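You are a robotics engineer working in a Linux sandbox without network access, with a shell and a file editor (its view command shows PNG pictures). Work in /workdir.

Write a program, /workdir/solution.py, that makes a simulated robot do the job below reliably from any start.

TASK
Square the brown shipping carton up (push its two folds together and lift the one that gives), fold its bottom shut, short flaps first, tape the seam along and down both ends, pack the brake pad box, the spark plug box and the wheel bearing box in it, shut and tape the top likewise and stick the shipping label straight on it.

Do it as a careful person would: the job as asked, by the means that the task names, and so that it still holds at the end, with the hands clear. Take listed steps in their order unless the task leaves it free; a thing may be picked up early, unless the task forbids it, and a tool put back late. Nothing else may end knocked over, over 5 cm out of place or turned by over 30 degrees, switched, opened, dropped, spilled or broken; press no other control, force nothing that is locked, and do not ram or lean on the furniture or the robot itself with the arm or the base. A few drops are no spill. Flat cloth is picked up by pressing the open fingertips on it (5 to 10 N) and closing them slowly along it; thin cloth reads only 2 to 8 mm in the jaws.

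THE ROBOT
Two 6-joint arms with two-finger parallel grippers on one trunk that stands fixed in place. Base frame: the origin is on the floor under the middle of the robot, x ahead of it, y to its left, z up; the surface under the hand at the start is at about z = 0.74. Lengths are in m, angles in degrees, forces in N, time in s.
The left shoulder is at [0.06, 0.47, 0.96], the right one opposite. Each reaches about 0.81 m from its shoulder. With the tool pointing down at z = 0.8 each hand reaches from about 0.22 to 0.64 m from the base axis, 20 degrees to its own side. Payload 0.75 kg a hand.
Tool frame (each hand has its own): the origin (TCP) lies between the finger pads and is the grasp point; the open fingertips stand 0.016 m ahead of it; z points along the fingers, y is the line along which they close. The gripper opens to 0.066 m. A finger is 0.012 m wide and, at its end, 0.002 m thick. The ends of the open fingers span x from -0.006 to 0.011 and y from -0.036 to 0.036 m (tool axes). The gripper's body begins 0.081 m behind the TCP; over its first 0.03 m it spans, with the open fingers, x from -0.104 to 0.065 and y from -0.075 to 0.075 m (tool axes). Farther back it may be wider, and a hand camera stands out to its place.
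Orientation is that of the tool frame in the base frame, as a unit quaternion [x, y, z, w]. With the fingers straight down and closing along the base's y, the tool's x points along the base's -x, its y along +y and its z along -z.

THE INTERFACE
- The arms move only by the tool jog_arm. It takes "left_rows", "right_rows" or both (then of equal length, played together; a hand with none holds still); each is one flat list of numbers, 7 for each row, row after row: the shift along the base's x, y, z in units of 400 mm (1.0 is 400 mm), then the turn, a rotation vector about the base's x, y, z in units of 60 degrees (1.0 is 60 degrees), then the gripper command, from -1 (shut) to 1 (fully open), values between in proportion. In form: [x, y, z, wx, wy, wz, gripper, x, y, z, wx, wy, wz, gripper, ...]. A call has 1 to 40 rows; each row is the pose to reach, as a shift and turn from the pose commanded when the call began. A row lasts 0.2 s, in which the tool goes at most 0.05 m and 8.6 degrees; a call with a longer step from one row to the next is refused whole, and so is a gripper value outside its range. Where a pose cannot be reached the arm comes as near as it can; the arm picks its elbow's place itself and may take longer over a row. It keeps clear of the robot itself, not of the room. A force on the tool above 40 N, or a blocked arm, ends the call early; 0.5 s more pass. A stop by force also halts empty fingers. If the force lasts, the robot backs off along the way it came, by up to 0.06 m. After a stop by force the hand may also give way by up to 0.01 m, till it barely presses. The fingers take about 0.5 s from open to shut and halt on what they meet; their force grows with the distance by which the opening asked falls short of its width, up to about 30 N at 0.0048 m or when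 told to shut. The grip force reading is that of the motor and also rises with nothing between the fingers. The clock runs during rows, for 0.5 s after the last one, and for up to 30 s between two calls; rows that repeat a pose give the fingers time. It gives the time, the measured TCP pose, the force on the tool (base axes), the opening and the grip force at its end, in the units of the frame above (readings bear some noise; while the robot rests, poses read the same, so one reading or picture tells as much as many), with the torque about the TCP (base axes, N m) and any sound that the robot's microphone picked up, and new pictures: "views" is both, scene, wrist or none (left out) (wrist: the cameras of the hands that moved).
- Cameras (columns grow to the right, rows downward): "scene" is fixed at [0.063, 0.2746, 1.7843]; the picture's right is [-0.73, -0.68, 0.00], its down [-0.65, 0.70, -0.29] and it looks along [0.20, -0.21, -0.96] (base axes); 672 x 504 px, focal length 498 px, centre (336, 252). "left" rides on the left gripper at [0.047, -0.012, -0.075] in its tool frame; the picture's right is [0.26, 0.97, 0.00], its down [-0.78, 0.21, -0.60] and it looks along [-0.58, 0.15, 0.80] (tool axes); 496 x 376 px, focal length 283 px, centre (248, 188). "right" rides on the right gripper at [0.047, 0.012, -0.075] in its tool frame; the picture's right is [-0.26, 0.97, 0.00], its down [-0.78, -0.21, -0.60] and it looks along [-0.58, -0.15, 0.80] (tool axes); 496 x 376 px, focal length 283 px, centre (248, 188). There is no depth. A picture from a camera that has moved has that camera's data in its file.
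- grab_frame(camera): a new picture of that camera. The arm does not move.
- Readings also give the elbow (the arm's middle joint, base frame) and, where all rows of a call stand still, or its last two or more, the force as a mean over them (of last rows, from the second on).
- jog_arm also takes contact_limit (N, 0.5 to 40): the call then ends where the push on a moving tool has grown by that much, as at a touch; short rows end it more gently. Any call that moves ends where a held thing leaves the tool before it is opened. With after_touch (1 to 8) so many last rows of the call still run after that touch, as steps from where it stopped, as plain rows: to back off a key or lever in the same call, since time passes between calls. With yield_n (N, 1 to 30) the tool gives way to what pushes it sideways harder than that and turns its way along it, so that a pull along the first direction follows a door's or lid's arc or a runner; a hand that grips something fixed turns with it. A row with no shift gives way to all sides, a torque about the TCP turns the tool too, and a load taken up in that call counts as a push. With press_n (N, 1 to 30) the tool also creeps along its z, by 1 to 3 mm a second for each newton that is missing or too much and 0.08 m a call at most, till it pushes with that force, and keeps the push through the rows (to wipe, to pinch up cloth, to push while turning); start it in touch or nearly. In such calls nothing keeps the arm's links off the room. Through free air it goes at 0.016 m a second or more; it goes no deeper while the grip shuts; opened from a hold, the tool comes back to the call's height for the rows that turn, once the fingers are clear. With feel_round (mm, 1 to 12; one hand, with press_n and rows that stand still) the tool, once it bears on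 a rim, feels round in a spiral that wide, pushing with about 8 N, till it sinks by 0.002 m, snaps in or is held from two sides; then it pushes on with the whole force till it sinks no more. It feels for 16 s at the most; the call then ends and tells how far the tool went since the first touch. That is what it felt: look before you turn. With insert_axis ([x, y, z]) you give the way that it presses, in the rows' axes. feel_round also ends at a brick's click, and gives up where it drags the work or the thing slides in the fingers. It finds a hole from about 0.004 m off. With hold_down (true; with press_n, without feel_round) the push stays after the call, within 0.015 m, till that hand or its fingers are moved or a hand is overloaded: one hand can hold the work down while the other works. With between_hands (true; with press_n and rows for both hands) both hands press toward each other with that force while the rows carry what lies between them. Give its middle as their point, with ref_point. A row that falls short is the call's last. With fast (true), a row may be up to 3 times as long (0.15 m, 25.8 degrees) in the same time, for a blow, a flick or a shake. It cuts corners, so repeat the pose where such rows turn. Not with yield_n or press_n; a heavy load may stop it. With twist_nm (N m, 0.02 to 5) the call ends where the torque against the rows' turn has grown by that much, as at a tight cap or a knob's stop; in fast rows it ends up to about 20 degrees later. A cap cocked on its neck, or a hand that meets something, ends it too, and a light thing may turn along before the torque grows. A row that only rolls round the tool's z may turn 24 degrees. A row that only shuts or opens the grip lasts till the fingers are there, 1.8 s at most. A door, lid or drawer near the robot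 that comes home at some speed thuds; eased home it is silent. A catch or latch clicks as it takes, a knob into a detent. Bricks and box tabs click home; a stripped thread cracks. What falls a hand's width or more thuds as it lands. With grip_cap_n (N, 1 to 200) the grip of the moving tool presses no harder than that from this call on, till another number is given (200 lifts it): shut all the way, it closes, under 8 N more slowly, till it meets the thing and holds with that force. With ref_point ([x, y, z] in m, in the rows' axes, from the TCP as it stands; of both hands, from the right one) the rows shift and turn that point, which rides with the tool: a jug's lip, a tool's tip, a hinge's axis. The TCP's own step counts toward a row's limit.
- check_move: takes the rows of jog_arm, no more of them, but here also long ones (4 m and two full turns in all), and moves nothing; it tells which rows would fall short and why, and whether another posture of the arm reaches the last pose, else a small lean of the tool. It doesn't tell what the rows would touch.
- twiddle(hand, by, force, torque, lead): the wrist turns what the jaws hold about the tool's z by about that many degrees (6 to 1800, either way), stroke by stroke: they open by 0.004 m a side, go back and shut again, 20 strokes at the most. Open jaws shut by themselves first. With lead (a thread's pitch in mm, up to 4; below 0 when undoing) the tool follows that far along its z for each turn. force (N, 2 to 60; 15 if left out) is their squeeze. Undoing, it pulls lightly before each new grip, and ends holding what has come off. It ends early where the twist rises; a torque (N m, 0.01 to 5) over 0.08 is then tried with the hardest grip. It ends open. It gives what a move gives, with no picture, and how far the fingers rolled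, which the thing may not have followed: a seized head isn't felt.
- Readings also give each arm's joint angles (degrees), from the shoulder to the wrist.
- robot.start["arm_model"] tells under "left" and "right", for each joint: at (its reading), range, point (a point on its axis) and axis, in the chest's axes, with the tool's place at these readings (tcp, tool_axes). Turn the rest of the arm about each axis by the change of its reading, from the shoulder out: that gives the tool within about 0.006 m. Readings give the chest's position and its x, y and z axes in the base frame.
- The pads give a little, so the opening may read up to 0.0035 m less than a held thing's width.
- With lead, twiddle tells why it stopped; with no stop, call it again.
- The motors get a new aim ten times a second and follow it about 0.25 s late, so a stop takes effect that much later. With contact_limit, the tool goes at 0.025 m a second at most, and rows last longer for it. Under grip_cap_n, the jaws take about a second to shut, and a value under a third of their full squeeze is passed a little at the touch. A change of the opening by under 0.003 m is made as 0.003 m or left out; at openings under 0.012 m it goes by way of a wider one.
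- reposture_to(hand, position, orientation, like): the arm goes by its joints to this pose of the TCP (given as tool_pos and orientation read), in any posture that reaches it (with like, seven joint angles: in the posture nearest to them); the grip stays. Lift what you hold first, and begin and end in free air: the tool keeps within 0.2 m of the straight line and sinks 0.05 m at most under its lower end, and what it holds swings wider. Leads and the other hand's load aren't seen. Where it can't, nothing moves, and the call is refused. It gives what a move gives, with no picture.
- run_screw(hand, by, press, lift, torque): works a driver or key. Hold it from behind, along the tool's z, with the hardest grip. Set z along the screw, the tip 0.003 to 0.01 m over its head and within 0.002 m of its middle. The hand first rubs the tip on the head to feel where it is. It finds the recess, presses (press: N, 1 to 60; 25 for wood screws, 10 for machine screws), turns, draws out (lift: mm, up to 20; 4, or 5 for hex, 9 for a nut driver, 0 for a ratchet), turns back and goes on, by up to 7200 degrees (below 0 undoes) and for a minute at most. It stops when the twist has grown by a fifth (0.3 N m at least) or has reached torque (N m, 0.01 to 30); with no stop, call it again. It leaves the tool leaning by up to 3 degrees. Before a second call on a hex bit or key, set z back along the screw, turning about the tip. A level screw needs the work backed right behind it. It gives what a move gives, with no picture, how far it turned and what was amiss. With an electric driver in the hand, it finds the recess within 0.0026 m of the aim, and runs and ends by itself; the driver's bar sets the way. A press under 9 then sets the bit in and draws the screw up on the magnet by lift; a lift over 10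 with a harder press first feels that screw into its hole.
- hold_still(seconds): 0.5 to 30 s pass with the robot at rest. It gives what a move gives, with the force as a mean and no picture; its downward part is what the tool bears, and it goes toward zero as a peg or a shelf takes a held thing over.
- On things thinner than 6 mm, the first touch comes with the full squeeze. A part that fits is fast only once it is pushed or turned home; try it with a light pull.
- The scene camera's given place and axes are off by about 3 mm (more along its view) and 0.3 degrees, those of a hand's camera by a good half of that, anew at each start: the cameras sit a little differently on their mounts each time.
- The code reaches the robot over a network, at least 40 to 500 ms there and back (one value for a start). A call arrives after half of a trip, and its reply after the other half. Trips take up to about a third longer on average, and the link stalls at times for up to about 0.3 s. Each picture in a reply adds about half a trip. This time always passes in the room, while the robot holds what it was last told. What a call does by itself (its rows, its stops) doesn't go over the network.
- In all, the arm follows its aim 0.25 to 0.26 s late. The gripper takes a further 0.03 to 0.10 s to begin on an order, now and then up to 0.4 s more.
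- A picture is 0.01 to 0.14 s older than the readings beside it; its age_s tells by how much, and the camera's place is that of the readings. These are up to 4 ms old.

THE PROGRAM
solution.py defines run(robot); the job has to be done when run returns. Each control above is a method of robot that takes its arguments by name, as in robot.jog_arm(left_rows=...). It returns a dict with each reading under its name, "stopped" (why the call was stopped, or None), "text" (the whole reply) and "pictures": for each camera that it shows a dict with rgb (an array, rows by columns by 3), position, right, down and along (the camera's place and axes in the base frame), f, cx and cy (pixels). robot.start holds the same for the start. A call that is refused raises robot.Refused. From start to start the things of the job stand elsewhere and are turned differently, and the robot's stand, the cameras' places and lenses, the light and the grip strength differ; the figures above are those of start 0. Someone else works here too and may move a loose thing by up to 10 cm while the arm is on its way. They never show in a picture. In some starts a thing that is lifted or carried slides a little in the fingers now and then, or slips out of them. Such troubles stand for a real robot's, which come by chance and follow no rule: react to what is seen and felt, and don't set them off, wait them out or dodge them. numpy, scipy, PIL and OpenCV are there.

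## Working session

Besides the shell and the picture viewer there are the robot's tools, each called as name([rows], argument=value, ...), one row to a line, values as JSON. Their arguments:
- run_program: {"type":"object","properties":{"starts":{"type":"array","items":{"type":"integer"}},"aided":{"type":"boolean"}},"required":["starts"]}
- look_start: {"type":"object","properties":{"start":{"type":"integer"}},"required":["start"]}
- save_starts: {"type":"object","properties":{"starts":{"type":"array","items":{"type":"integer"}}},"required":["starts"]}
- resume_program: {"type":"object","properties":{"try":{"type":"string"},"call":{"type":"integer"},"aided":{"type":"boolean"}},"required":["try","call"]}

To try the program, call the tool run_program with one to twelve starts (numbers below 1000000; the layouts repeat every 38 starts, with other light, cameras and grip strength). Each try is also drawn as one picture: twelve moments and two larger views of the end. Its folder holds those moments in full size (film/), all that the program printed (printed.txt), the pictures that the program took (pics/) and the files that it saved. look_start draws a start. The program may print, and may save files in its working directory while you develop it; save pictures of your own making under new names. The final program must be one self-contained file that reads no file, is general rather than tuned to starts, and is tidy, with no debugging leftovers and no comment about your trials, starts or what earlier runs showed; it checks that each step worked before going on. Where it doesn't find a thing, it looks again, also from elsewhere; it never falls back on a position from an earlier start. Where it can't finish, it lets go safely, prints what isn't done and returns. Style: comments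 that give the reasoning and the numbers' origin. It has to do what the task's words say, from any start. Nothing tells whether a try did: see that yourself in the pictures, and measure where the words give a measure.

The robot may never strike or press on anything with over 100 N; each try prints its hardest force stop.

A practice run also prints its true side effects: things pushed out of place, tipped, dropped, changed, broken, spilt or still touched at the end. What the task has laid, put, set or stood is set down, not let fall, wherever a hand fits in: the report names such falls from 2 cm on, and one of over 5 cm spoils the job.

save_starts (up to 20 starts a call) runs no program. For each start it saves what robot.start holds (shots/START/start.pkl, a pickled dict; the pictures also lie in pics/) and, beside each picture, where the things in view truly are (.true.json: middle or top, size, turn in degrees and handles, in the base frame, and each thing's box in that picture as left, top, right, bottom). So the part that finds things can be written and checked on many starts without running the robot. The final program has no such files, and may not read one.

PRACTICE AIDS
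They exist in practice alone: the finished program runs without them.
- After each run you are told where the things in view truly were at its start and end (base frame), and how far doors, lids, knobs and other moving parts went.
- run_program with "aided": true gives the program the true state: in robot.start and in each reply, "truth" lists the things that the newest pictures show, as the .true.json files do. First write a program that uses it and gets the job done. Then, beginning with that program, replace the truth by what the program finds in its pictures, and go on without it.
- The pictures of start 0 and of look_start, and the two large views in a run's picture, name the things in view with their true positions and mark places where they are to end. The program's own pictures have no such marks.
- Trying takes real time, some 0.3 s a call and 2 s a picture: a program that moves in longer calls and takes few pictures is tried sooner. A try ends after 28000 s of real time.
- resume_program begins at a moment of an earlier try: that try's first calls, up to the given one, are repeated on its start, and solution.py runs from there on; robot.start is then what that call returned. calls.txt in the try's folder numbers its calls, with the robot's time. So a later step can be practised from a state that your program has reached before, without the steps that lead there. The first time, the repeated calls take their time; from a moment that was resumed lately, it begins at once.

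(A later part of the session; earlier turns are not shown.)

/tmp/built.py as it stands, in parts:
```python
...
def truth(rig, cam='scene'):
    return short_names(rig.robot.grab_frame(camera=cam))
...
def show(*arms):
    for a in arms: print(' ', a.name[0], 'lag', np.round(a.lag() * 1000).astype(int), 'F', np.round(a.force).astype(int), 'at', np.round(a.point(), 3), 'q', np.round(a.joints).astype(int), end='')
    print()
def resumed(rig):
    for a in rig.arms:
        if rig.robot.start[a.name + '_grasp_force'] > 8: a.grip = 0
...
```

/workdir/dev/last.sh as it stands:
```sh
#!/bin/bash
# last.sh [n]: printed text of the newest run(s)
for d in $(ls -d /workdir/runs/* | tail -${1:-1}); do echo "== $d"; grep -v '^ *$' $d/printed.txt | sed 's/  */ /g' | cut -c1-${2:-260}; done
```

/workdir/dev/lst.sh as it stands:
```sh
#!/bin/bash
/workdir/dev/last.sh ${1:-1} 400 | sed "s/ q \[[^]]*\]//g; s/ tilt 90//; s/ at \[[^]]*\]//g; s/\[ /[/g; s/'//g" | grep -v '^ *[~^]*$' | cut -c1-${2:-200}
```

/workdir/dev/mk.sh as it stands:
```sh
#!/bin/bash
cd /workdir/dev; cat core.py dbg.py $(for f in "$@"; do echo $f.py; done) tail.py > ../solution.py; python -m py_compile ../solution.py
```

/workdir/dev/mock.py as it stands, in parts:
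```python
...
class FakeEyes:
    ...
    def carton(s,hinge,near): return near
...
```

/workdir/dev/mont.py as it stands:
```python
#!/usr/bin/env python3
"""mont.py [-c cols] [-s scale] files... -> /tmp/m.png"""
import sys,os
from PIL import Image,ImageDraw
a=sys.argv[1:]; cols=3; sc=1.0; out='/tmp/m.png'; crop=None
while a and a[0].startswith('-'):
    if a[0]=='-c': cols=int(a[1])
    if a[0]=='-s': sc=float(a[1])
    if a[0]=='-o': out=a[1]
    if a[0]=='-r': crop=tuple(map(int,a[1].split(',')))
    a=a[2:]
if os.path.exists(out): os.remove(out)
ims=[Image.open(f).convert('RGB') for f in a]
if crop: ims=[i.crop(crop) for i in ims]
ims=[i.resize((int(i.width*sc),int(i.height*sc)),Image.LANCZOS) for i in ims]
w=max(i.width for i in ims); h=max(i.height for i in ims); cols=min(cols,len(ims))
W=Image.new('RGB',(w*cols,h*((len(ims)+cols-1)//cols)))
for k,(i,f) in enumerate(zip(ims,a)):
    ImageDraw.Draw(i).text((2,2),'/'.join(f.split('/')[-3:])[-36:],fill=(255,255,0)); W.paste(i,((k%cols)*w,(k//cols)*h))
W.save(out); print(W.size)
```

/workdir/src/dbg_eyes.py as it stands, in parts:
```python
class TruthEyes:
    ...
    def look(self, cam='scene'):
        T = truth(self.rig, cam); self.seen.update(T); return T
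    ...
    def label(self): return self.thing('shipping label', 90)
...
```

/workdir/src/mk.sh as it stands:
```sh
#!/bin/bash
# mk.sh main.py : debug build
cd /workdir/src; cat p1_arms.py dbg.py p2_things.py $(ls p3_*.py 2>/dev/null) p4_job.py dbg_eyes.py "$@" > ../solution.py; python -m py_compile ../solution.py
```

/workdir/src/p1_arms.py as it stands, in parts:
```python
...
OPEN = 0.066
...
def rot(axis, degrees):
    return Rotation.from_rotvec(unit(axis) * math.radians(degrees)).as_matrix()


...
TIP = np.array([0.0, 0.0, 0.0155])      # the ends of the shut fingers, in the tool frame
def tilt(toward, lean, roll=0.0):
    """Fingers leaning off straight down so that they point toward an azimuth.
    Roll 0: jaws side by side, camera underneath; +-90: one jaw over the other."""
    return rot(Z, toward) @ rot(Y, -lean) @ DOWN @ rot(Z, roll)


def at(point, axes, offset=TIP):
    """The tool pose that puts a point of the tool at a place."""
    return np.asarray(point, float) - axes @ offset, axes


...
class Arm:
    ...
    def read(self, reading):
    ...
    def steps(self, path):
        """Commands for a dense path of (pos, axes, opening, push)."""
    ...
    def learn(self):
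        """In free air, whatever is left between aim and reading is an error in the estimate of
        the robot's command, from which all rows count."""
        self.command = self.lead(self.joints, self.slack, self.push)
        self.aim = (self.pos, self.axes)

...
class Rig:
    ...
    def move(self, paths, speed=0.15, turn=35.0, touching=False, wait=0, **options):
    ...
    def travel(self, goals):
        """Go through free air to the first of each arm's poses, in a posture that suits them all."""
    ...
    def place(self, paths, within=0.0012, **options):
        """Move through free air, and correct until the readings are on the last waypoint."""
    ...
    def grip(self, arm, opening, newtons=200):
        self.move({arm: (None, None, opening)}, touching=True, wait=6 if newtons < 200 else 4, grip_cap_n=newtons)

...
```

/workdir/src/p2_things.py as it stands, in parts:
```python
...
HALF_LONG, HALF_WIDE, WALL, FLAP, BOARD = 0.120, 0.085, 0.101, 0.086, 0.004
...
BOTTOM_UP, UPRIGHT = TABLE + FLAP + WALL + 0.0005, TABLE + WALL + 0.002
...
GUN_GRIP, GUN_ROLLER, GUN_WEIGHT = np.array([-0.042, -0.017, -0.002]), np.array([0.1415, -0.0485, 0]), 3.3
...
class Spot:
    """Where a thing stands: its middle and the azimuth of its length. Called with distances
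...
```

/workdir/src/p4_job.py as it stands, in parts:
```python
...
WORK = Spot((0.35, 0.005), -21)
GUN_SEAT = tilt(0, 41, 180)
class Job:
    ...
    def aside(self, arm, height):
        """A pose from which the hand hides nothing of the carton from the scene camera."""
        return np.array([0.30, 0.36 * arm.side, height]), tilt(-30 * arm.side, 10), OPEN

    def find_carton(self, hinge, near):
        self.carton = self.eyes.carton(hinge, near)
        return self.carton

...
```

View /tmp/m.png

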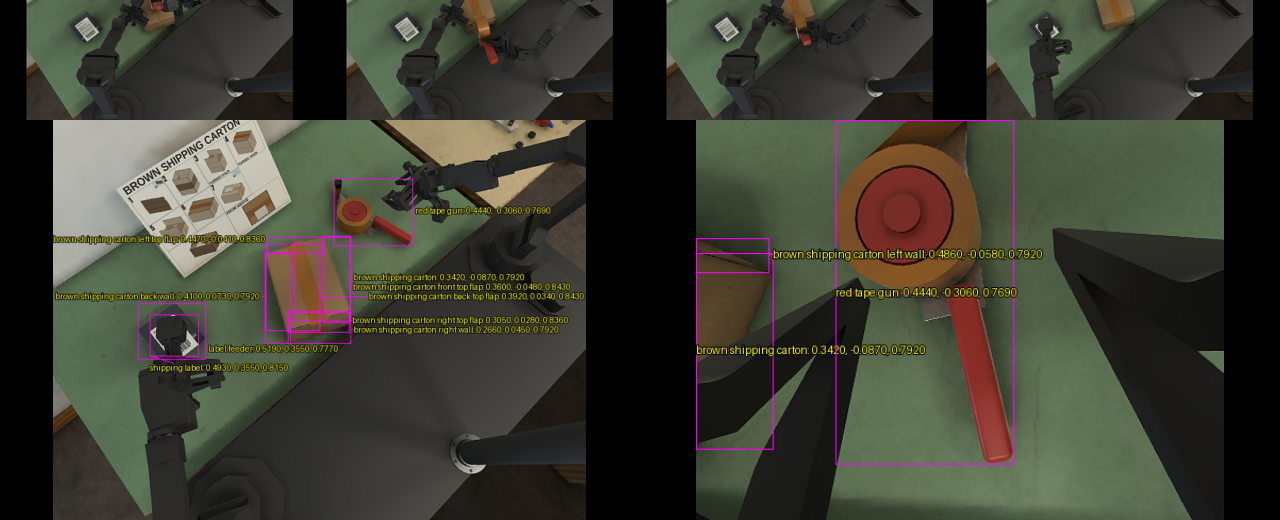

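```bash
cd /workdir
cat >> src/dbg_eyes.py <<'E'
def face(d, o, a, b, w, h, px=0.0005):
    i, j = np.meshgrid(np.arange(w / px), np.arange(h / px)); P = o + i[..., None] * px * a + j[..., None] * px * b - d['position']
    z = P @ d['along']; return cv2.remap(np.ascontiguousarray(d['rgb']), (d['cx'] + d['f'] * (P @ d['right']) / z - 0.5).astype('f4'), (d['cy'] + d['f'] * (P @ d['down']) / z - 0.5).astype('f4'), cv2.INTER_CUBIC)
def inspect(j, hinge, name):
    c, rig = j.carton, j.rig; top = hinge + BOARD
    rig.travel({j.right: (c(0.2, -0.10, top + 0.04), tilt(c.yaw + 115, 12, 180), OPEN), j.left: j.aside(j.left, top + 0.14)})
    far, d = rig.look('right'), rig.look()
    ims = [face(far, c(0.124, -0.1, top + 0.02), c.v, -Z, 0.2, 0.14), face(d, c(-0.124, 0.1, top + 0.02), -c.v, -Z, 0.2, 0.14)]
    for im in ims:
        for k in range(11): im[40 + 20 * k, :10 + 10 * (k % 5 == 0)] = (255, 0, 0)
    cv2.imwrite(name + '.png', np.hstack([face(d, c(0.14, 0.1, top), -c.v, -c.u, 0.2, 0.28), np.vstack(ims)])[..., ::-1])
    rig.travel({j.right: j.aside(j.right, top + 0.14)})
E
cat > /tmp/main.py <<'E'
@guarded
def run(robot):
    j=Job(robot); rig=j.rig; resumed(rig); L,R=j.arms
    c=j.find_carton(UPRIGHT,WORK); inspect(j,UPRIGHT,'top'); lab=j.eyes.label(); top=UPRIGHT+BOARD
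    def rep(n):
        for cam in ('left','right','scene'):
            T=truth(rig,cam)
            if 'shipping label' in T: t=T['shipping label']
        print(n,t['centre'],t['yaw'],t['tilt'],t['foot_top_z'],t['size'],L.width,rig.heard); show(L,R)
    def hold(spot,s,z,w=None,pitch=25): return (*at(spot(s,0,z),tilt(spot.yaw,90-pitch,90)@rot(Y,45)),w)
    print(hold(lab,0,0)[1])
    e=-0.043; H=0.815
    rig.travel({L:[hold(lab,e-0.05,H+0.1,0.026),hold(lab,e,H),hold(c,e,top)],R:(lab(-0.02,-0.17,0.93),tilt(lab.yaw+90,30,180),OPEN)})
    rig.place({L:hold(lab,e-0.03,H)}); rep('before')
    rig.place({L:hold(lab,e,H)},speed=0.04); rig.grip(L,0); rep('pinched')
    rig.move({L:hold(lab,e,H+0.03)},speed=0.03); rep('up')
    rig.move({L:hold(lab,e-0.01,H+0.10)},speed=0.04); rep('up2')
    rig.move({L:hold(lab,e-0.01,H+0.12,None,5)},speed=0.04); rep('level')
E
src/mk.sh /tmp/main.py; tail -2 runs/062_start14/calls.txt
```

```text
432 787.7 s jog_arm
433 787.9 s grab_frame
```

resume_program(try="062_start14", call=432, aided=true)

```text
start 14: the program ran to its end; ended at 838 s after 36 calls; force stops 0; side effects: sp label is still touched; picture: runs/063_start14/film.png
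truly, at the start (base frame, m): brown shipping carton middle [0.408, 0.105, 0.742], turned -90.0 degrees; brake pad box middle [0.298, 0.289, 0.755], turned -132.0 degrees; brown shipping carton inside top [0.363, 0.105, 0.828], turned -90.0 degrees; spark plug box middle [0.37, 0.435, 0.752], turned 118.0 degrees; wheel bearing box middle [0.273, -0.29, 0.752], turned -84.0 degrees; shipping label middle [0.493, 0.355, 0.815], turned -90.0 degrees; brown shipping carton back bottom flap middle [0.314, -0.065, 0.752], turned to 0.0 degrees (shut 90.0, open 0.0); label feeder middle [0.519, 0.355, 0.777], turned -90.0 degrees; brown shipping carton back wall middle [0.408, -0.065, 0.752], turned to 178.0 degrees (shut 90.0, open 0.0); brown shipping carton front bottom flap middle [0.314, 0.105, 0.742], turned to 0.0 degrees (shut 90.0, open 0.0); brown shipping carton left bottom flap middle [0.318, 0.14, 0.749], turned to 0.0 degrees (shut 90.0, open 0.0); brown shipping carton left wall middle [0.408, 0.14, 0.749], turned to 2.0 degrees (shut 90.0, open 0.0); brown shipping carton back top flap middle [0.502, -0.065, 0.752], turned to 0.0 degrees (shut 90.0, open 0.0); brown shipping carton front top flap middle [0.502, 0.105, 0.742], turned to 0.0 degrees (shut 90.0, open 0.0); brown shipping carton left top flap middle [0.498, 0.14, 0.749], turned to 0.0 degrees (shut 90.0, open 0.0); red tape gun middle [0.432, -0.331, 0.769], turned 10.0 degrees
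truly, at the end (base frame, m): brake pad box middle [0.351, -0.047, 0.762], turned 152.0 degrees; brown shipping carton inside top [0.373, -0.006, 0.748], turned 154.0 degrees; shipping label middle [0.479, 0.357, 0.912], turned -89.0 degrees; brown shipping carton back top flap middle [0.39, 0.043, 0.869], turned to 53.5 degrees (shut 90.0, open 0.0); brown shipping carton back wall middle [0.405, 0.075, 0.792], turned to 92.2 degrees (shut 90.0, open 0.0); brown shipping carton right top flap middle [0.3, 0.031, 0.836], turned to 93.8 degrees (shut 90.0, open 0.0); brown shipping carton left top flap middle [0.441, -0.04, 0.836], turned to 94.3 degrees (shut 90.0, open 0.0); brown shipping carton front top flap middle [0.351, -0.053, 0.869], turned to 53.4 degrees (shut 90.0, open 0.0); label feeder middle [0.519, 0.355, 0.777], turned -90.0 degrees; brown shipping carton right wall middle [0.26, 0.048, 0.792], turned to 87.8 degrees (shut 90.0, open 0.0); brown shipping carton left bottom flap middle [0.441, -0.04, 0.745], turned to 89.7 degrees (shut 90.0, open 0.0); brown shipping carton front bottom flap middle [0.354, -0.046, 0.742], turned to 90.0 degrees (shut 90.0, open 0.0); leaflet middle [0.762, 0.02, 0.873], turned -90.0 degrees; red tape gun middle [0.439, -0.307, 0.769], turned 12.0 degrees
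truly, parts that move: brown shipping carton back bottom flap turns from 90 (shut) to 0 (open) degrees: 0 at the start, 0 to 90.1 on the way, 90 at the end; brown shipping carton back wall turns from 90 (shut) to 0 (open) degrees: 178 at the start, 92.2 to 178 on the way, 92.2 at the end; brown shipping carton front bottom flap turns from 90 (shut) to 0 (open) degrees: 0 at the start, 0 to 90.1 on the way, 90 at the end; brown shipping carton left bottom flap turns from 90 (shut) to 0 (open) degrees: 0 at the start, 0 to 89.9 on the way, 89.7 at the end; brown shipping carton left wall turns from 90 (shut) to 0 (open) degrees: 2 at the start, 2 to 87.8 on the way, 87.8 at the end; brown shipping carton back top flap turns from 90 (shut) to 0 (open) degrees: 0 at the start, 0 to 90.4 on the way, 53.5 at the end; brown shipping carton front top flap turns from 90 (shut) to 0 (open) degrees: 0 at the start, 0 to 90.4 on the way, 53.4 at the end; brown shipping carton left top flap turns from 90 (shut) to 0 (open) degrees: 0 at the start, 0 to 154.5 on the way, 94.3 at the end
```

```bash
cd /workdir; dev/lst.sh 1 200; d=$(ls -d runs/* | tail -1); python dev/mont.py -c 3 -s 0.8 $d/top.png $(ls $d/pics/*right.png | tail -5)
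```

```text
== /workdir/runs/063_start14
 t 787.4 ang 87.8 [0.336, -0.084, 0.792] yaw 154.0 {back top: 54, front bot: 90, front top: 53, left bot: 90, left top: 94, right top: 94} 
carton (0.3705,-0.0045,-26.0)
[[-0.6409 0.4226 0.6409]
 [0.7071 0. 0.7071]
 [0.2988 0.9063 -0.2988]]
before [0.493, 0.355, 0.815] -90.0 0 [0.814, 0.816] [0.076, 0.114, 0.0] 0.0257 []
 l lag [0 0 0] F [2 -3 -5] r lag [1 0 -2] F [-2 -4 1]
pinched [0.494, 0.355, 0.821] -90.0 0 [0.815, 0.828] [0.076, 0.114, 0.0] 0.002 []
 l lag [-1 0 -11] F [-1 0 8] r lag [1 -1 -1] F [-2 -3 2]
up [0.491, 0.355, 0.83] -90.0 14 [0.815, 0.845] [0.076, 0.114, 0.0] 0.0002 []
 l lag [0 0 0] F [4 -3 -5] r lag [1 -1 -1] F [-2 -4 2]
up2 [0.469, 0.354, 0.88] -90.0 42 [0.845, 0.916] [0.076, 0.114, 0.0] 0.0002 []
 l lag [0 0 0] F [3 -3 -3] r lag [1 -1 -1] F [-3 -4 1]
level [0.479, 0.357, 0.912] -89.0 25 [0.891, 0.933] [0.076, 0.114, 0.0] 0.0002 []
 l lag [0 0 0] F [1 0 2] r lag [1 -1 -1] F [-3 -3 1]
(1920, 896)
```

View /tmp/m.png

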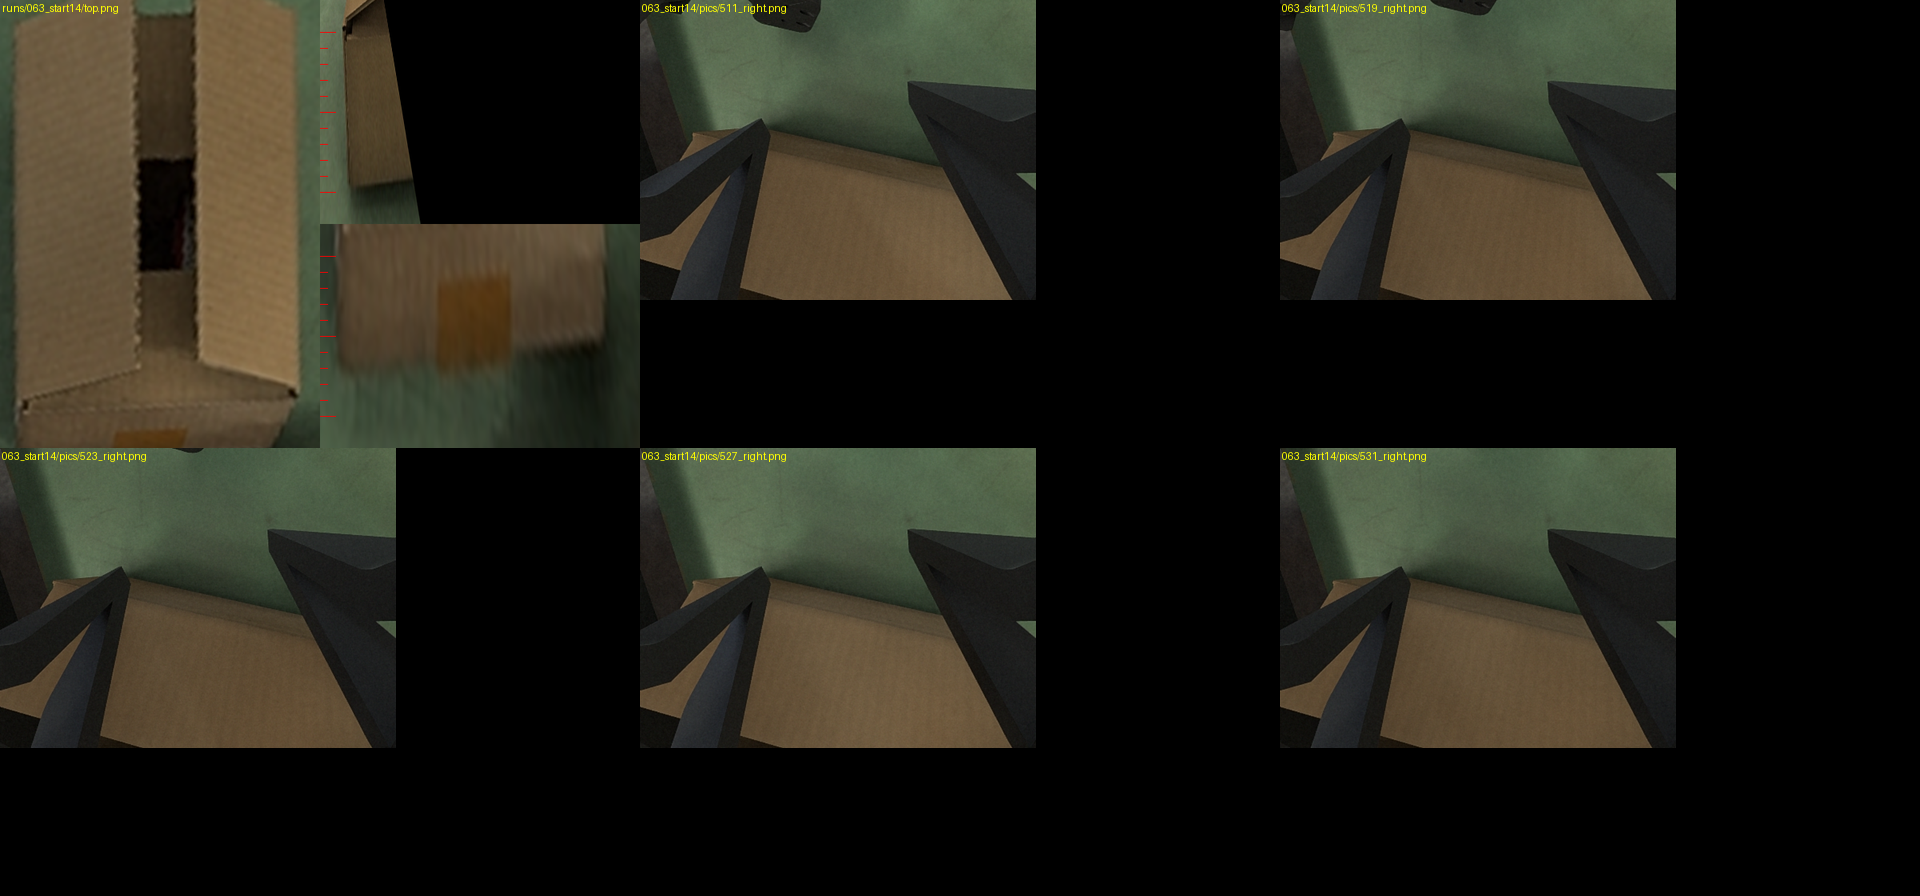

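```bash
cd /workdir
awk '$2>690 && $2<712' runs/062_start14/calls.txt | tr '\n' ';'; python - <<'E'
import pickle
for r in ('047_start14','046_start14','045_start14'):
    print(r); print(''.join(l[:150]+'\n' for l in open(f'/workdir/runs/{r}/printed.txt').read().split('\n')[:16] if l.strip()))
E
```

```text
376 691.3 s jog_arm;377 692.8 s jog_arm;378 693.7 s jog_arm;379 697.0 s jog_arm;380 698.3 s jog_arm;381 699.2 s jog_arm;382 700.1 s jog_arm;383 701.0 s jog_arm;384 701.1 s grab_frame;385 704.1 s jog_arm;386 704.3 s grab_frame;387 705.7 s jog_arm;388 705.8 s grab_frame;389 707.6 s jog_arm;390 707.8 s grab_frame;391 709.7 s jog_arm;392 709.9 s grab_frame;047_start14
t 303.6 rol [139.  -2. 884.] lag [ 4. -2.  2.] F [ 6.  9. -3.] psi 0 [184.  -2. 874.  87.] [([0.298, 0.035], 87.7)] [90, 90, 90, 90]
t 305.2 rol [138.  -2. 883.] lag [ 3. -2.  1.] F [ 8.  9. -2.] psi 0 [183.  -1. 874.  87.] [([0.298, 0.035], 87.7)] [90, 90, 90, 90]
t 306.7 rol [135.  -2. 883.] lag [-0. -2.  1.] F [ 8.  6. -4.] psi 0 [182.  -1. 873.  87.] [([0.298, 0.035], 87.7)] [90, 90, 90, 90]
t 308.2 rol [132.  -2. 883.] lag [-3. -2.  1.] F [ 6.  4. -5.] psi 0 [180.  -2. 871.  87.] [([0.298, 0.035], 87.7)] [90, 90, 90, 90]
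t 309.8 rol [129.  -1. 883.] lag [-6. -1.  1.] F [ 9.  9. -2.] psi 0 [178.  -1. 870.  87.] [([0.298, 0.035], 87.7)] [90, 90, 90, 90]
REMARK 311.4 ['heard: rip']
t 311.4 rol [125.  -1. 896.] lag [-10.  -1.   1.] F [ 5.  0. -8.] psi -1 [175.   1. 883.  87.] [([0.298, 0.035], 87.7)] [90, 90, 90, 90]
REMARK 312.9 ['heard: rip']
t 312.9 rol [124.  -1. 910.] lag [-11.  -1.   0.] F [ 5.  1. -8.] psi -1 [175.   1. 897.  87.] [([0.298, 0.035], 87.7)] [90, 90, 90, 90]
t 314.4 rol [123.  -0. 924.] lag [-12.  -0.  -1.] F [ 6.  1. -8.] psi -1 [175.   1. 910.  87.] [([0.298, 0.035], 87.7)] [90, 90, 90, 90]
t 315.8 rol [114.   4. 938.] lag [-21.   4.   3.] F [ 2. -3. -5.] psi -1 [168.   3. 924.  88.] [([0.298, 0.035], 87.7)] [90, 90, 90, 90]
t 317.1 rol [ 95.   5. 946.] lag [-40.   5.   1.] F [-1. -4. -8.] psi -3 [149.   7. 930.  88.] [([0.298, 0.035], 87.7)] [90, 90, 90, 90]
t 319.0 rol [101.   1. 950.] lag [-19.   1.   3.] F [ 3.  8. -2.] psi 2 [146.   2. 939.  88.] [([0.298, 0.035], 87.7)] [90, 90, 90, 90]
REMARK 320.5 ['heard: rip']
t 320.5 rol [ 95.  -1. 938.] lag [-15.  -1.  -2.] F [3. 7. 5.] psi 4 [134.   1. 927.  88.] [([0.298, 0.035], 87.7)] [90, 90, 90, 90]
REMARK 323.1 ['heard: rip']

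046_start14
t 304.0 lag [ 1. -2.  3.] F [ 5.  9. -3.] [ 0.174 -0.001  0.874 87.   ] [('rton left wall', [0.298, 0.035, 0.876], 87.7)] [90.0, 90.3, 90.3, 90.1]
t 305.6 lag [-3. -2.  3.] F [ 7.  9. -2.] [ 0.171 -0.001  0.873 87.   ] [('rton left wall', [0.298, 0.035, 0.876], 87.7)] [90.0, 90.3, 90.3, 90.1]
REMARK 307.1 ['heard: rip']
t 307.1 lag [-10.   0.   3.] F [ 8.  8. -3.] [ 0.166  0.002  0.872 87.   ] [('rton left wall', [0.298, 0.035, 0.876], 87.7)] [90.0, 90.3, 90.3, 90.1]
REMARK 310.9 ['heard: rip']
t 310.9 lag [  5.  -3. -28.] F [ 5.  9. -2.] [ 0.156 -0.005  0.893 84.   ] [('rton left wall', [0.298, 0.035, 0.876], 87.7)] [90.0, 90.3, 90.3, 90.1]
t 315.4 lag [ 32.  -7. -19.] F [7. 3. 2.] [ 0.08  -0.008  0.92  75.   ] [('rton left wall', [0.298, 0.035, 0.876], 87.7)] [90.0, 90.3, 90.3, 90.1]
t 318.8 lag [ -2.  -5. -10.] F [1. 0. 2.] [ 0.056 -0.006  0.92  75.   ] [('rton left wall', [0.298, 0.035, 0.876], 87.8)] [90.0, 54.3, 90.3, 90.0]
REMARK 322.4 ['heard: snap', 'stopped in row 12 (left hand): the held thing left the tool; the commanded pose is now the measured one']
t 324.3 lag [ -6.  -6. -13.] F [ 1.  0. -2.] [ 0.044 -0.018  0.922 61.   ] [('rton left wall', [0.374, 0.098, 0.876], 89.5)] [89.8, 88.7, 54.1, 89.7]
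t 329.9 lag [ -6.  -6. -22.] F [ 3. -6. -6.] [-0.076 -0.016  0.914 65.   ] [('rton left wall', [0.374, 0.098, 0.876], 89.5)] [89.8, 88.8, 54.3, 89.7]
t 335.1 lag [ -7.  -7. -23.] F [ 6. -7. -7.] [-0.194 -0.017  0.915 70.   ] [('rton left wall', [0.374, 0.098, 0.876], 89.5)] [89.8, 88.9, 54.3, 89.7]
t 339.5 lag [25.  4.  6.] F [-1.  1. -1.] [-0.189 -0.007  0.873 75.   ] [('rton left wall', [0.374, 0.098, 0.876], 89.5)] [89.8, 89.0, 54.3, 89.7]
t 341.6 lag [24.  4. -1.] F [-5.  8. -4.] [-0.165 -0.006  0.868 71.   ] [('rton left wall', [0.374, 0.098, 0.876], 89.5)] [89.8, 89.0, 54.4, 89.7]
t 343.8 lag [23.  3. -1.] F [-6.  9. -3.] [-0.138 -0.007  0.871 68.   ] [('rton left wall', [0.374, 0.098, 0.876], 89.5)] [89.8, 89.1, 54.4, 89.7]
t 345.9 lag [24.  2. -1.] F [-4.  7. -4.] [-0.11  -0.008  0.872 66.   ] [('rton left wall', [0.374, 0.098, 0.876], 89.5)] [89.8, 89.1, 54.4, 89.7]

045_start14
t 303.1 lag [-1. -2.  2.] F [ 7.  6. -4.] [ 0.174 -0.001  0.873 87.   ] [('rton left wall', [0.298, 0.035, 0.876], 87.7)] [90.0, 90.3, 90.3, 90.1]
t 307.1 lag [-4. -1. -6.] F [3. 9. 2.] [ 0.146 -0.001  0.926 86.   ] [('rton left wall', [0.298, 0.035, 0.876], 87.7)] [90.0, 90.3, 90.3, 90.1]
t 311.6 lag [-6. -2. -9.] F [0. 7. 0.] [ 0.046 -0.002  0.925 87.   ] [('rton left wall', [0.298, 0.035, 0.876], 87.7)] [90.0, 90.3, 90.3, 90.1]
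REMARK 314.6 ['heard: rip']
t 314.6 lag [-5. -3. -8.] F [-0.  6.  0.] [ 0.046 -0.002  0.926 87.   ] [('rton left wall', [0.298, 0.036, 0.876], 87.7)] [90.0, 88.8, 89.4, 89.7]
t 319.3 lag [-5. -3. -8.] F [-1.  8.  0.] [ 0.046 -0.002  0.926 87.   ] [('rton left wall', [0.298, 0.036, 0.876], 87.7)] [90.0, 90.0, 88.8, 89.8]
t 324.9 lag [-5. -5. -7.] F [ 3. -6. -5.] [-0.073 -0.003  0.93  89.   ] [('rton left wall', [0.298, 0.036, 0.876], 87.7)] [90.0, 90.0, 85.5]
REMARK 330.4 ['heard: snap']
t 330.4 lag [-9. -7. -5.] F [ 5. -7. -5.] [-0.197 -0.007  0.933 90.   ] [('rton left wall', [0.298, 0.036, 0.876], 87.7)] [90.1, 90.0, 77.0, 89.8]
t 334.9 lag [ 8. -1.  5.] F [-1.  0. -2.] [-0.209  0.001  0.873 92.   ] [('rton left wall', [0.298, 0.036, 0.876], 87.7)] [90.3, 90.0, 53.4, 90.0]
t 337.1 lag [6. 0. 0.] F [-10.   8.  -3.] [-0.186  0.002  0.869 91.   ] [('rton left wall', [0.303, 0.032, 0.876], 92.1)] [90.3, 90.0, 53.7, 90.0]
t 339.2 lag [ 3. -2.  3.] F [-9.  7. -2.] [-0.163  0.002  0.872 91.   ] [('rton left wall', [0.303, 0.032, 0.876], 92.1)] [90.3, 90.0, 72.3, 90.0]
t 341.4 lag [-0. -2.  6.] F [-9.  7. -0.] [-0.138  0.001  0.876 90.   ] [('rton left wall', [0.303, 0.032, 0.876], 92.1)] [90.3, 90.0, 81.3, 90.0]
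t 344.9 lag [ 0. -5.  7.] F [ 5. -7. -5.] [-0.199 -0.002  0.877 91.   ] [('rton left wall', [0.303, 0.032, 0.876], 92.1)] [90.3, 90.0, 53.4, 90.0]
t 347.2 lag [-0. -5.  8.] F [ 5. -8. -8.] [-0.198 -0.004  0.951 91.   ] [('rton left wall', [0.303, 0.032, 0.876], 92.1)] [90.3, 90.0, 53.4, 90.0]
t 352.2 lag [-1. -5.  8.] F [ 5. -7. -7.] [-0.198 -0.004  0.951 91.   ] [('rton left wall', [0.298, 0.027, 0.876], 90.7)] [53.4, 89.8, 53.3, 88.1]
```

```bash
cd /workdir; cat > /tmp/tapex.py <<'E'
def tapex(j,carton,hinge):
    rig=j.rig; left,right=j.arms; top=hinge+BOARD; j.carton=carton
    right.contact = GUN_SEAT.T @ (GUN_ROLLER - GUN_GRIP); right.load, right.load_at = GUN_WEIGHT, GUN_SEAT.T @ (0.03 * X - GUN_GRIP); right.holding=True; right.learn()
    left.push=-17*Z; left.learn(); left.grip=OPEN
    def roller(along, height, rake, forward=0, down=0):
        axes = np.c_[-Z, carton.u, -carton.v] @ rot(Z, rake) @ GUN_SEAT
        return (*at(carton(along, 0, top + height), axes, right.contact), None, forward * carton.u - down * Z)
    def roll(*steps, speed=0.02, wait=1):
        rig.move({right: [roller(*s) for s in steps]}, speed=speed, turn=15, touching=True, wait=wait)
        j.check_gun(steps[-1], top)
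    return roller,roll
E
cat > /tmp/main.py <<'E'
@guarded
def run(robot):
    j=Job(robot); rig=j.rig; resumed(rig); L,R=j.arms
    roller,roll=tapex(j,Spot((0.366,0),-25),UPRIGHT)
    rig.place({R:roller(0.15,-0.06,0)})
    for s,F in ((0.143,0),(0.138,0),(0.136,-1),(0.136,-2),(0.136,-3),(0.136,-4),(0.136,-5),(0.136,-6),(0.136,-8)): roll((s,-0.06,0,F))
    for z in (-0.055,-0.05,-0.045,-0.04,-0.035,-0.04,-0.045,-0.05,-0.04,-0.03): roll((0.136,z,0,-7))
    for s,F in ((0.136,-4),(0.136,-2),(0.138,0),(0.145,0),(0.155,0),(0.17,0),(0.19,0)): roll((s,-0.03,0,F))
    rig.travel({L:(j.carton(0.19,0.13,0.88),tilt(-25-100,15),OPEN)}); rig.look('left')
E
src/mk.sh /tmp/tapex.py /tmp/main.py; sed -i "s/^    rem = \[l for l in r\['text'\].*/    rem = [l for l in r['text'].split('\\\\n') if l and not l.startswith(('left_', 'right_', 'chest', 'time_s', 'left joints', 'right joints', 'stops so far', 'heard: rip', 'heard: snap'))]/" src/dbg.py; src/mk.sh /tmp/tapex.py /tmp/main.py
```

```text
(no output)
```

resume_program(try="062_start14", call=383, aided=true)

```text
start 14: the program ran to its end; ended at 757 s after 59 calls; force stops 0; side effects: sp carton back top is still touched; sp carton front top is still touched; sp gun is still touched; picture: runs/064_start14/film.png
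truly, at the start (base frame, m): brown shipping carton middle [0.408, 0.105, 0.742], turned -90.0 degrees; brake pad box middle [0.298, 0.289, 0.755], turned -132.0 degrees; brown shipping carton inside top [0.363, 0.105, 0.828], turned -90.0 degrees; spark plug box middle [0.37, 0.435, 0.752], turned 118.0 degrees; wheel bearing box middle [0.273, -0.29, 0.752], turned -84.0 degrees; shipping label middle [0.493, 0.355, 0.815], turned -90.0 degrees; brown shipping carton back bottom flap middle [0.314, -0.065, 0.752], turned to 0.0 degrees (shut 90.0, open 0.0); label feeder middle [0.519, 0.355, 0.777], turned -90.0 degrees; brown shipping carton back wall middle [0.408, -0.065, 0.752], turned to 178.0 degrees (shut 90.0, open 0.0); brown shipping carton front bottom flap middle [0.314, 0.105, 0.742], turned to 0.0 degrees (shut 90.0, open 0.0); brown shipping carton left bottom flap middle [0.318, 0.14, 0.749], turned to 0.0 degrees (shut 90.0, open 0.0); brown shipping carton left wall middle [0.408, 0.14, 0.749], turned to 2.0 degrees (shut 90.0, open 0.0); brown shipping carton back top flap middle [0.502, -0.065, 0.752], turned to 0.0 degrees (shut 90.0, open 0.0); brown shipping carton front top flap middle [0.502, 0.105, 0.742], turned to 0.0 degrees (shut 90.0, open 0.0); brown shipping carton left top flap middle [0.498, 0.14, 0.749], turned to 0.0 degrees (shut 90.0, open 0.0); red tape gun middle [0.432, -0.331, 0.769], turned 10.0 degrees
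truly, at the end (base frame, m): brown shipping carton middle [0.434, 0.027, 0.792], turned 118.0 degrees; shipping label middle [0.493, 0.355, 0.815], turned -90.0 degrees; brown shipping carton back top flap middle [0.545, 0.094, 0.845], turned to 87.8 degrees (shut 90.0, open 0.0); brown shipping carton front top flap middle [0.472, 0.047, 0.843], turned to 90.4 degrees (shut 90.0, open 0.0); red tape gun middle [0.586, -0.099, 0.97], turned -69.0 degrees; brown shipping carton left top flap middle [0.545, 0.001, 0.836], turned to 94.3 degrees (shut 90.0, open 0.0); brown shipping carton right top flap middle [0.472, 0.141, 0.836], turned to 93.7 degrees (shut 90.0, open 0.0); brown shipping carton right wall middle [0.451, 0.178, 0.792], turned to 87.8 degrees (shut 90.0, open 0.0); leaflet middle [0.762, 0.02, 0.873], turned -90.0 degrees; label feeder middle [0.519, 0.355, 0.777], turned -90.0 degrees
truly, parts that move: brown shipping carton back bottom flap turns from 90 (shut) to 0 (open) degrees: 0 at the start, 0 to 90.1 on the way, 90 at the end; brown shipping carton back wall turns from 90 (shut) to 0 (open) degrees: 178 at the start, 92.2 to 178 on the way, 92.2 at the end; brown shipping carton front bottom flap turns from 90 (shut) to 0 (open) degrees: 0 at the start, 0 to 90.1 on the way, 90 at the end; brown shipping carton left bottom flap turns from 90 (shut) to 0 (open) degrees: 0 at the start, 0 to 89.9 on the way, 89.7 at the end; brown shipping carton left wall turns from 90 (shut) to 0 (open) degrees: 2 at the start, 2 to 87.8 on the way, 87.8 at the end; brown shipping carton back top flap turns from 90 (shut) to 0 (open) degrees: 0 at the start, 0 to 90.4 on the way, 87.8 at the end; brown shipping carton front top flap turns from 90 (shut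) to 0 (open) degrees: 0 at the start, 0 to 90.4 on the way, 90.4 at the end; brown shipping carton left top flap turns from 90 (shut) to 0 (open) degrees: 0 at the start, 0 to 154.5 on the way, 94.3 at the end
```

```bash
cd /workdir; dev/lst.sh 1 200 | sed 's/\. / /g; s/\.\]/]/g; s/array//'; d=$(ls -d runs/* | tail -1); cp $(ls $d/pics/*left.png | tail -1) /tmp/m.png
```

```text
== /workdir/runs/064_start14
-- [0.143 -0.06 0 0 ] rol [149 -1 -58] lag [-6 1 -2] F [7 7 -6] psi 1 [-5 7 2] 6 [([-118., -1])] 
-- [0.138 -0.06 0 0 ] rol [149 -1 -58] lag [-11 1 -2] F [8 8 -6] psi 1 [-5 7 3] 5 [([-118., -1])] 
-- [0.136 -0.06 0 -1 ] rol [147 -0 -58] lag [-11 0 -2] F [8 8 -6] psi 1 [-4 8 3] 6 [([-118., -1])] 
-- [0.136 -0.06 0 -2 ] rol [145 -1 -58] lag [-9 1 -2] F [7 6 -6] psi 1 [-5 8 3] 6 [([-118., -1])] 
-- [0.136 -0.06 0 -3 ] rol [143 0 -58] lag [-7 -0 -2] F [10 8 -4] psi 1 [-4 8 3] 7 [([-118., -1])] 
-- [0.136 -0.06 0 -4 ] rol [138 -0 -59] lag [-2 0 -1] F [7 3 -7] psi 1 [-3 8 3] 8 [([-118., -1])] r
-- [0.136 -0.06 0 -5 ] rol [134 1 -59] lag [2 -1 -1] F [8 5 -6] psi 0 [-3 8 4] 9 [([-118., -1])] 
-- [0.136 -0.06 0 -6 ] rol [127 3 -59] lag [9 -3 -1] F [8 4 -6] psi 0 [-1 7 5] 10 [([-118., -1])] 
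-- [0.136 -0.06 0 -8 ] rol [127 4 -59] lag [9 -4 -1] F [10 7 -6] psi 0 [-1 7 4] 11 [([-118., -1])] 
-- [0.136 -0.055 0 -7 ] rol [126 5 -56] lag [10 -5 1] F [8 3 -8] psi 0 [-1 7 4] 12 [([-118., -1])] 
-- [0.136 -0.05 0 -7 ] rol [126 6 -51] lag [10 -6 1] F [7 1 -9] psi 0 [-1 7 4] 13 [([-118., -1])] 
-- [0.136 -0.045 0 -7 ] rol [126 5 -46] lag [10 -5 1] F [7 1 -9] psi 0 [-1 8 4] 13 [([-118., -1])] 
-- [0.136 -0.04 0 -7 ] rol [126 5 -41] lag [10 -5 1] F [7 2 -9] psi 0 [-0 7 4] 12 [([-118., -1])] 
-- [0.136 -0.035 0 -7 ] rol [125 6 -35] lag [11 -6 0] F [7 1 -8] psi 0 [-1 7 4] 13 [([-118., -1])] 
-- [0.136 -0.04 0 -7 ] rol [126 5 -40] lag [10 -5 0] F [8 5 -2] psi 0 [-1 7 4] 12 [([-118., -1])] 
-- [0.136 -0.045 0 -7 ] rol [126 6 -42] lag [10 -6 -3] F [8 3 -2] psi 0 [-0 7 5] 12 [([-118., -1])] 
-- [0.136 -0.05 0 -7 ] rol [126 6 -44] lag [10 -6 -6] F [7 3 -1] psi 0 [-1 8 4] 12 [([-118., -1])] 
-- [0.136 -0.04 0 -7 ] rol [125 5 -38] lag [11 -5 -2] F [7 -0 -8] psi 0 [-0 7 3] 12 [([-118., -1])] 
-- [0.136 -0.03 0 -7 ] rol [125 4 -30] lag [11 -4 0] F [7 1 -9] psi 0 [-0 7 4] 12 [([-118., -1])] 
-- [0.136 -0.03 0 -4 ] rol [125 5 -28] lag [11 -5 -2] F [3 2 -8] psi 0 [-0 7 4] 12 [([-118., -1])] 
-- [0.136 -0.03 0 -2 ] rol [127 6 -27] lag [9 -6 -3] F [5 5 -6] psi 0 [-1 7 4] 13 [([-118., -1])] 
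-- [0.138 -0.03 0 0 ] rol [143 1 -27] lag [-5 -1 -3] F [-2 -3 -6] psi 0 [-3 7 1] 7 [([-118., -1])] 
-- [0.145 -0.03 0 0 ] rol [146 3 -20] lag [-1 -3 -10] F [-6 -7 -4] psi 1 [-4 7 0] 8 [([-118., -1])] 
-- [0.155 -0.03 0 0 ] rol [156 3 -20] lag [-1 -3 -10] F [-6 -7 -5] psi 1 [-4 7 1] 8 [([-118., -1])] 
-- [0.17 -0.03 0 0 ] rol [171 3 -20] lag [-1 -3 -10] F [-5 -6 -5] psi 0 [-3 8 1] 8 [([-118., -1])] 
-- [0.19 -0.03 0 0 ] rol [192 2 -20] lag [-2 -2 -10] F [-7 -7 -5] psi 1 [-3 7 1] 7 [([-118., -1])] 
```

View /tmp/m.png

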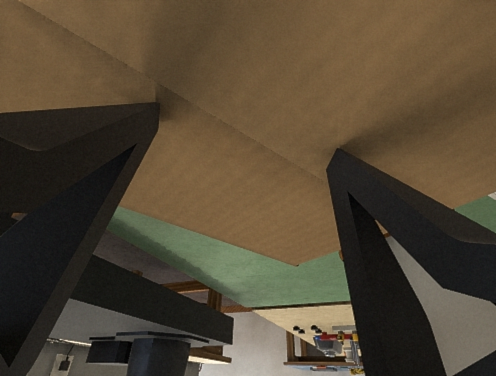

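```bash
cd /workdir; cat > /tmp/main.py <<'E'
@guarded
def run(robot):
    j=Job(robot); rig=j.rig; resumed(rig); L,R=j.arms
    c=Spot((0.366,0),-25); roller,roll=tapex(j,c,UPRIGHT); top=UPRIGHT+BOARD
    def across(height, newtons=0):
        return (*at(c(-0.03 - height / 2, 0, top + height), tilt(c.yaw, 38), TIP + 0.004 * X), OPEN, -newtons * Z)
    def peek():
        rig.move({L:[across(0),across(0.1)]},speed=0.1)
        rig.travel({L:(c(0.12,0.15,0.93),tilt(c.yaw-60,25),OPEN)}); rig.move({L:(c(0.16,0.085,0.80),tilt(c.yaw-65,35))}); rig.look('left')
    def back():
        rig.move({L:(c(0.12,0.15,0.95),)}); rig.travel({L:across(0.1)})
        rig.move({L: [across(0.035, 1), across(0, 12), across(0, 18)]}, speed=0.05, touching=True)
    peek(); back()
    rig.place({R:roller(0.15,-0.05,0)})
    for s,F in ((0.14,-2),(0.136,-4),(0.13,-6)): roll((s,-0.05,0,F))
    roll((0.13,-0.05,0,-1)); peek(); back()
    roll((0.13,-0.05,0,-6)); roll((0.13,-0.02,0,-6),speed=0.03); roll((0.13,-0.02,0,-1)); peek()
    roll((0.15,-0.015,0,0)); rig.look('left'); roll((0.175,-0.005,0,0)); rig.look('left'); roll((0.175,0.03,0,0)); rig.look('left')
E
src/mk.sh /tmp/tapex.py /tmp/main.py
```

```text
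(no output)
```

resume_program(try="062_start14", call=383, aided=true)

```text
start 14: the program ran to its end; ended at 795 s after 45 calls; force stops 0; side effects: sp gun is still touched; picture: runs/065_start14/film.png
truly, at the start (base frame, m): brown shipping carton middle [0.408, 0.105, 0.742], turned -90.0 degrees; brake pad box middle [0.298, 0.289, 0.755], turned -132.0 degrees; brown shipping carton inside top [0.363, 0.105, 0.828], turned -90.0 degrees; spark plug box middle [0.37, 0.435, 0.752], turned 118.0 degrees; wheel bearing box middle [0.273, -0.29, 0.752], turned -84.0 degrees; shipping label middle [0.493, 0.355, 0.815], turned -90.0 degrees; brown shipping carton back bottom flap middle [0.314, -0.065, 0.752], turned to 0.0 degrees (shut 90.0, open 0.0); label feeder middle [0.519, 0.355, 0.777], turned -90.0 degrees; brown shipping carton back wall middle [0.408, -0.065, 0.752], turned to 178.0 degrees (shut 90.0, open 0.0); brown shipping carton front bottom flap middle [0.314, 0.105, 0.742], turned to 0.0 degrees (shut 90.0, open 0.0); brown shipping carton left bottom flap middle [0.318, 0.14, 0.749], turned to 0.0 degrees (shut 90.0, open 0.0); brown shipping carton left wall middle [0.408, 0.14, 0.749], turned to 2.0 degrees (shut 90.0, open 0.0); brown shipping carton back top flap middle [0.502, -0.065, 0.752], turned to 0.0 degrees (shut 90.0, open 0.0); brown shipping carton front top flap middle [0.502, 0.105, 0.742], turned to 0.0 degrees (shut 90.0, open 0.0); brown shipping carton left top flap middle [0.498, 0.14, 0.749], turned to 0.0 degrees (shut 90.0, open 0.0); red tape gun middle [0.432, -0.331, 0.769], turned 10.0 degrees
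truly, at the end (base frame, m): brake pad box middle [0.323, -0.041, 0.762], turned 151.0 degrees; brown shipping carton inside top [0.344, -0.001, 0.748], turned 153.0 degrees; shipping label middle [0.493, 0.355, 0.815], turned -90.0 degrees; red tape gun middle [0.562, -0.08, 1.022], turned 66.0 degrees; brown shipping carton left wall middle [0.45, -0.054, 0.792], turned to 87.8 degrees (shut 90.0, open 0.0); brown shipping carton left top flap middle [0.411, -0.036, 0.836], turned to 94.1 degrees (shut 90.0, open 0.0); brown shipping carton left bottom flap middle [0.411, -0.036, 0.745], turned to 89.7 degrees (shut 90.0, open 0.0); brown shipping carton back wall middle [0.378, 0.08, 0.792], turned to 92.2 degrees (shut 90.0, open 0.0); brown shipping carton back top flap middle [0.362, 0.049, 0.869], turned to 53.5 degrees (shut 90.0, open 0.0); leaflet middle [0.762, 0.02, 0.873], turned -90.0 degrees; brown shipping carton front bottom flap middle [0.325, -0.04, 0.742], turned to 90.0 degrees (shut 90.0, open 0.0); brown shipping carton front top flap middle [0.321, -0.047, 0.869], turned to 53.4 degrees (shut 90.0, open 0.0); brown shipping carton right top flap middle [0.272, 0.038, 0.836], turned to 93.6 degrees (shut 90.0, open 0.0); brown shipping carton right wall middle [0.233, 0.056, 0.792], turned to 87.8 degrees (shut 90.0, open 0.0); label feeder middle [0.519, 0.355, 0.777], turned -90.0 degrees
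truly, parts that move: brown shipping carton back bottom flap turns from 90 (shut) to 0 (open) degrees: 0 at the start, 0 to 0 on the way, 0 at the end; brown shipping carton back wall turns from 90 (shut) to 0 (open) degrees: 178 at the start, 92.2 to 178 on the way, 92.2 at the end; brown shipping carton front bottom flap turns from 90 (shut) to 0 (open) degrees: 0 at the start, 0 to 90 on the way, 90 at the end; brown shipping carton left bottom flap turns from 90 (shut) to 0 (open) degrees: 0 at the start, 0 to 89.7 on the way, 89.7 at the end; brown shipping carton left wall turns from 90 (shut) to 0 (open) degrees: 2 at the start, 2 to 87.8 on the way, 87.8 at the end; brown shipping carton back top flap turns from 90 (shut) to 0 (open) degrees: 0 at the start, 0 to 90.4 on the way, 53.5 at the end; brown shipping carton front top flap turns from 90 (shut) to 0 (open) degrees: 0 at the start, 0 to 90.4 on the way, 53.4 at the end; brown shipping carton left top flap turns from 90 (shut) to 0 (open) degrees: 0 at the start, 0 to 94.3 on the way, 94.1 at the end
```

```bash
cd /workdir; dev/lst.sh 1 200 | sed 's/\. / /g; s/\.\]/]/g; s/array//'; d=$(ls -d runs/* | tail -1); python dev/mont.py -c 3 -s 1 $(ls $d/pics/*left.png | tail -6)
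```

```text
== /workdir/runs/065_start14
-- [0.14 -0.05 0 -2 ] rol [146 1 -48] lag [-6 -1 -2] F [11 8 -5] psi 1 [-3 7 3] 8 [([130., -23])] 
-- [0.136 -0.05 0 -4 ] rol [132 4 -48] lag [4 -4 -2] F [11 8 -5] psi 0 [-1 7 4] 11 [([130., -23])] 
-- [0.13 -0.05 0 -6 ] rol [133 3 -49] lag [-3 -3 -1] F [13 7 -4] psi 0 [-1 7 4] 9 [([130., -23])] 
-- [0.13 -0.05 0 -1 ] rol [132 2 -49] lag [-2 -2 -1] F [8 5 -6] psi 1 [-1 7 4] 8 [([130., -23])] 
-- [0.13 -0.05 0 -6 ] rol [112 8 -49] lag [18 -8 -1] F [8 5 -6] psi -1 [-2 7 2] 14 [([105., -15])] 
-- [0.13 -0.02 0 -6 ] rol [108 7 -21] lag [22 -7 1] F [6 2 -9] psi -1 [-1 7 1] 15 [([105., -15])] 
-- [0.13 -0.02 0 -1 ] rol [114 6 -19] lag [16 -6 -1] F [3 2 -9] psi -1 [-2 7 0] 13 [([105., -15])] 
-- [0.15 -0.015 0 0 ] rol [138 6 -6] lag [12 -6 -9] F [-5 -7 -5] psi 0 [-2 7 -2] 11 [([99., -13])] 
-- [0.175 -0.005 0 0 ] rol [162 7 5] lag [13 -7 -10] F [-6 -8 -5] psi 0 [-2 7 -2] 12 [([99., -13])] 
-- [0.175 0.03 0 0 ] rol [163 5 36] lag [12 -5 -6] F [-1 -2 -7] psi 0 [-1 6 -2] 10 [([99., -13])] 
(1488, 752)
```

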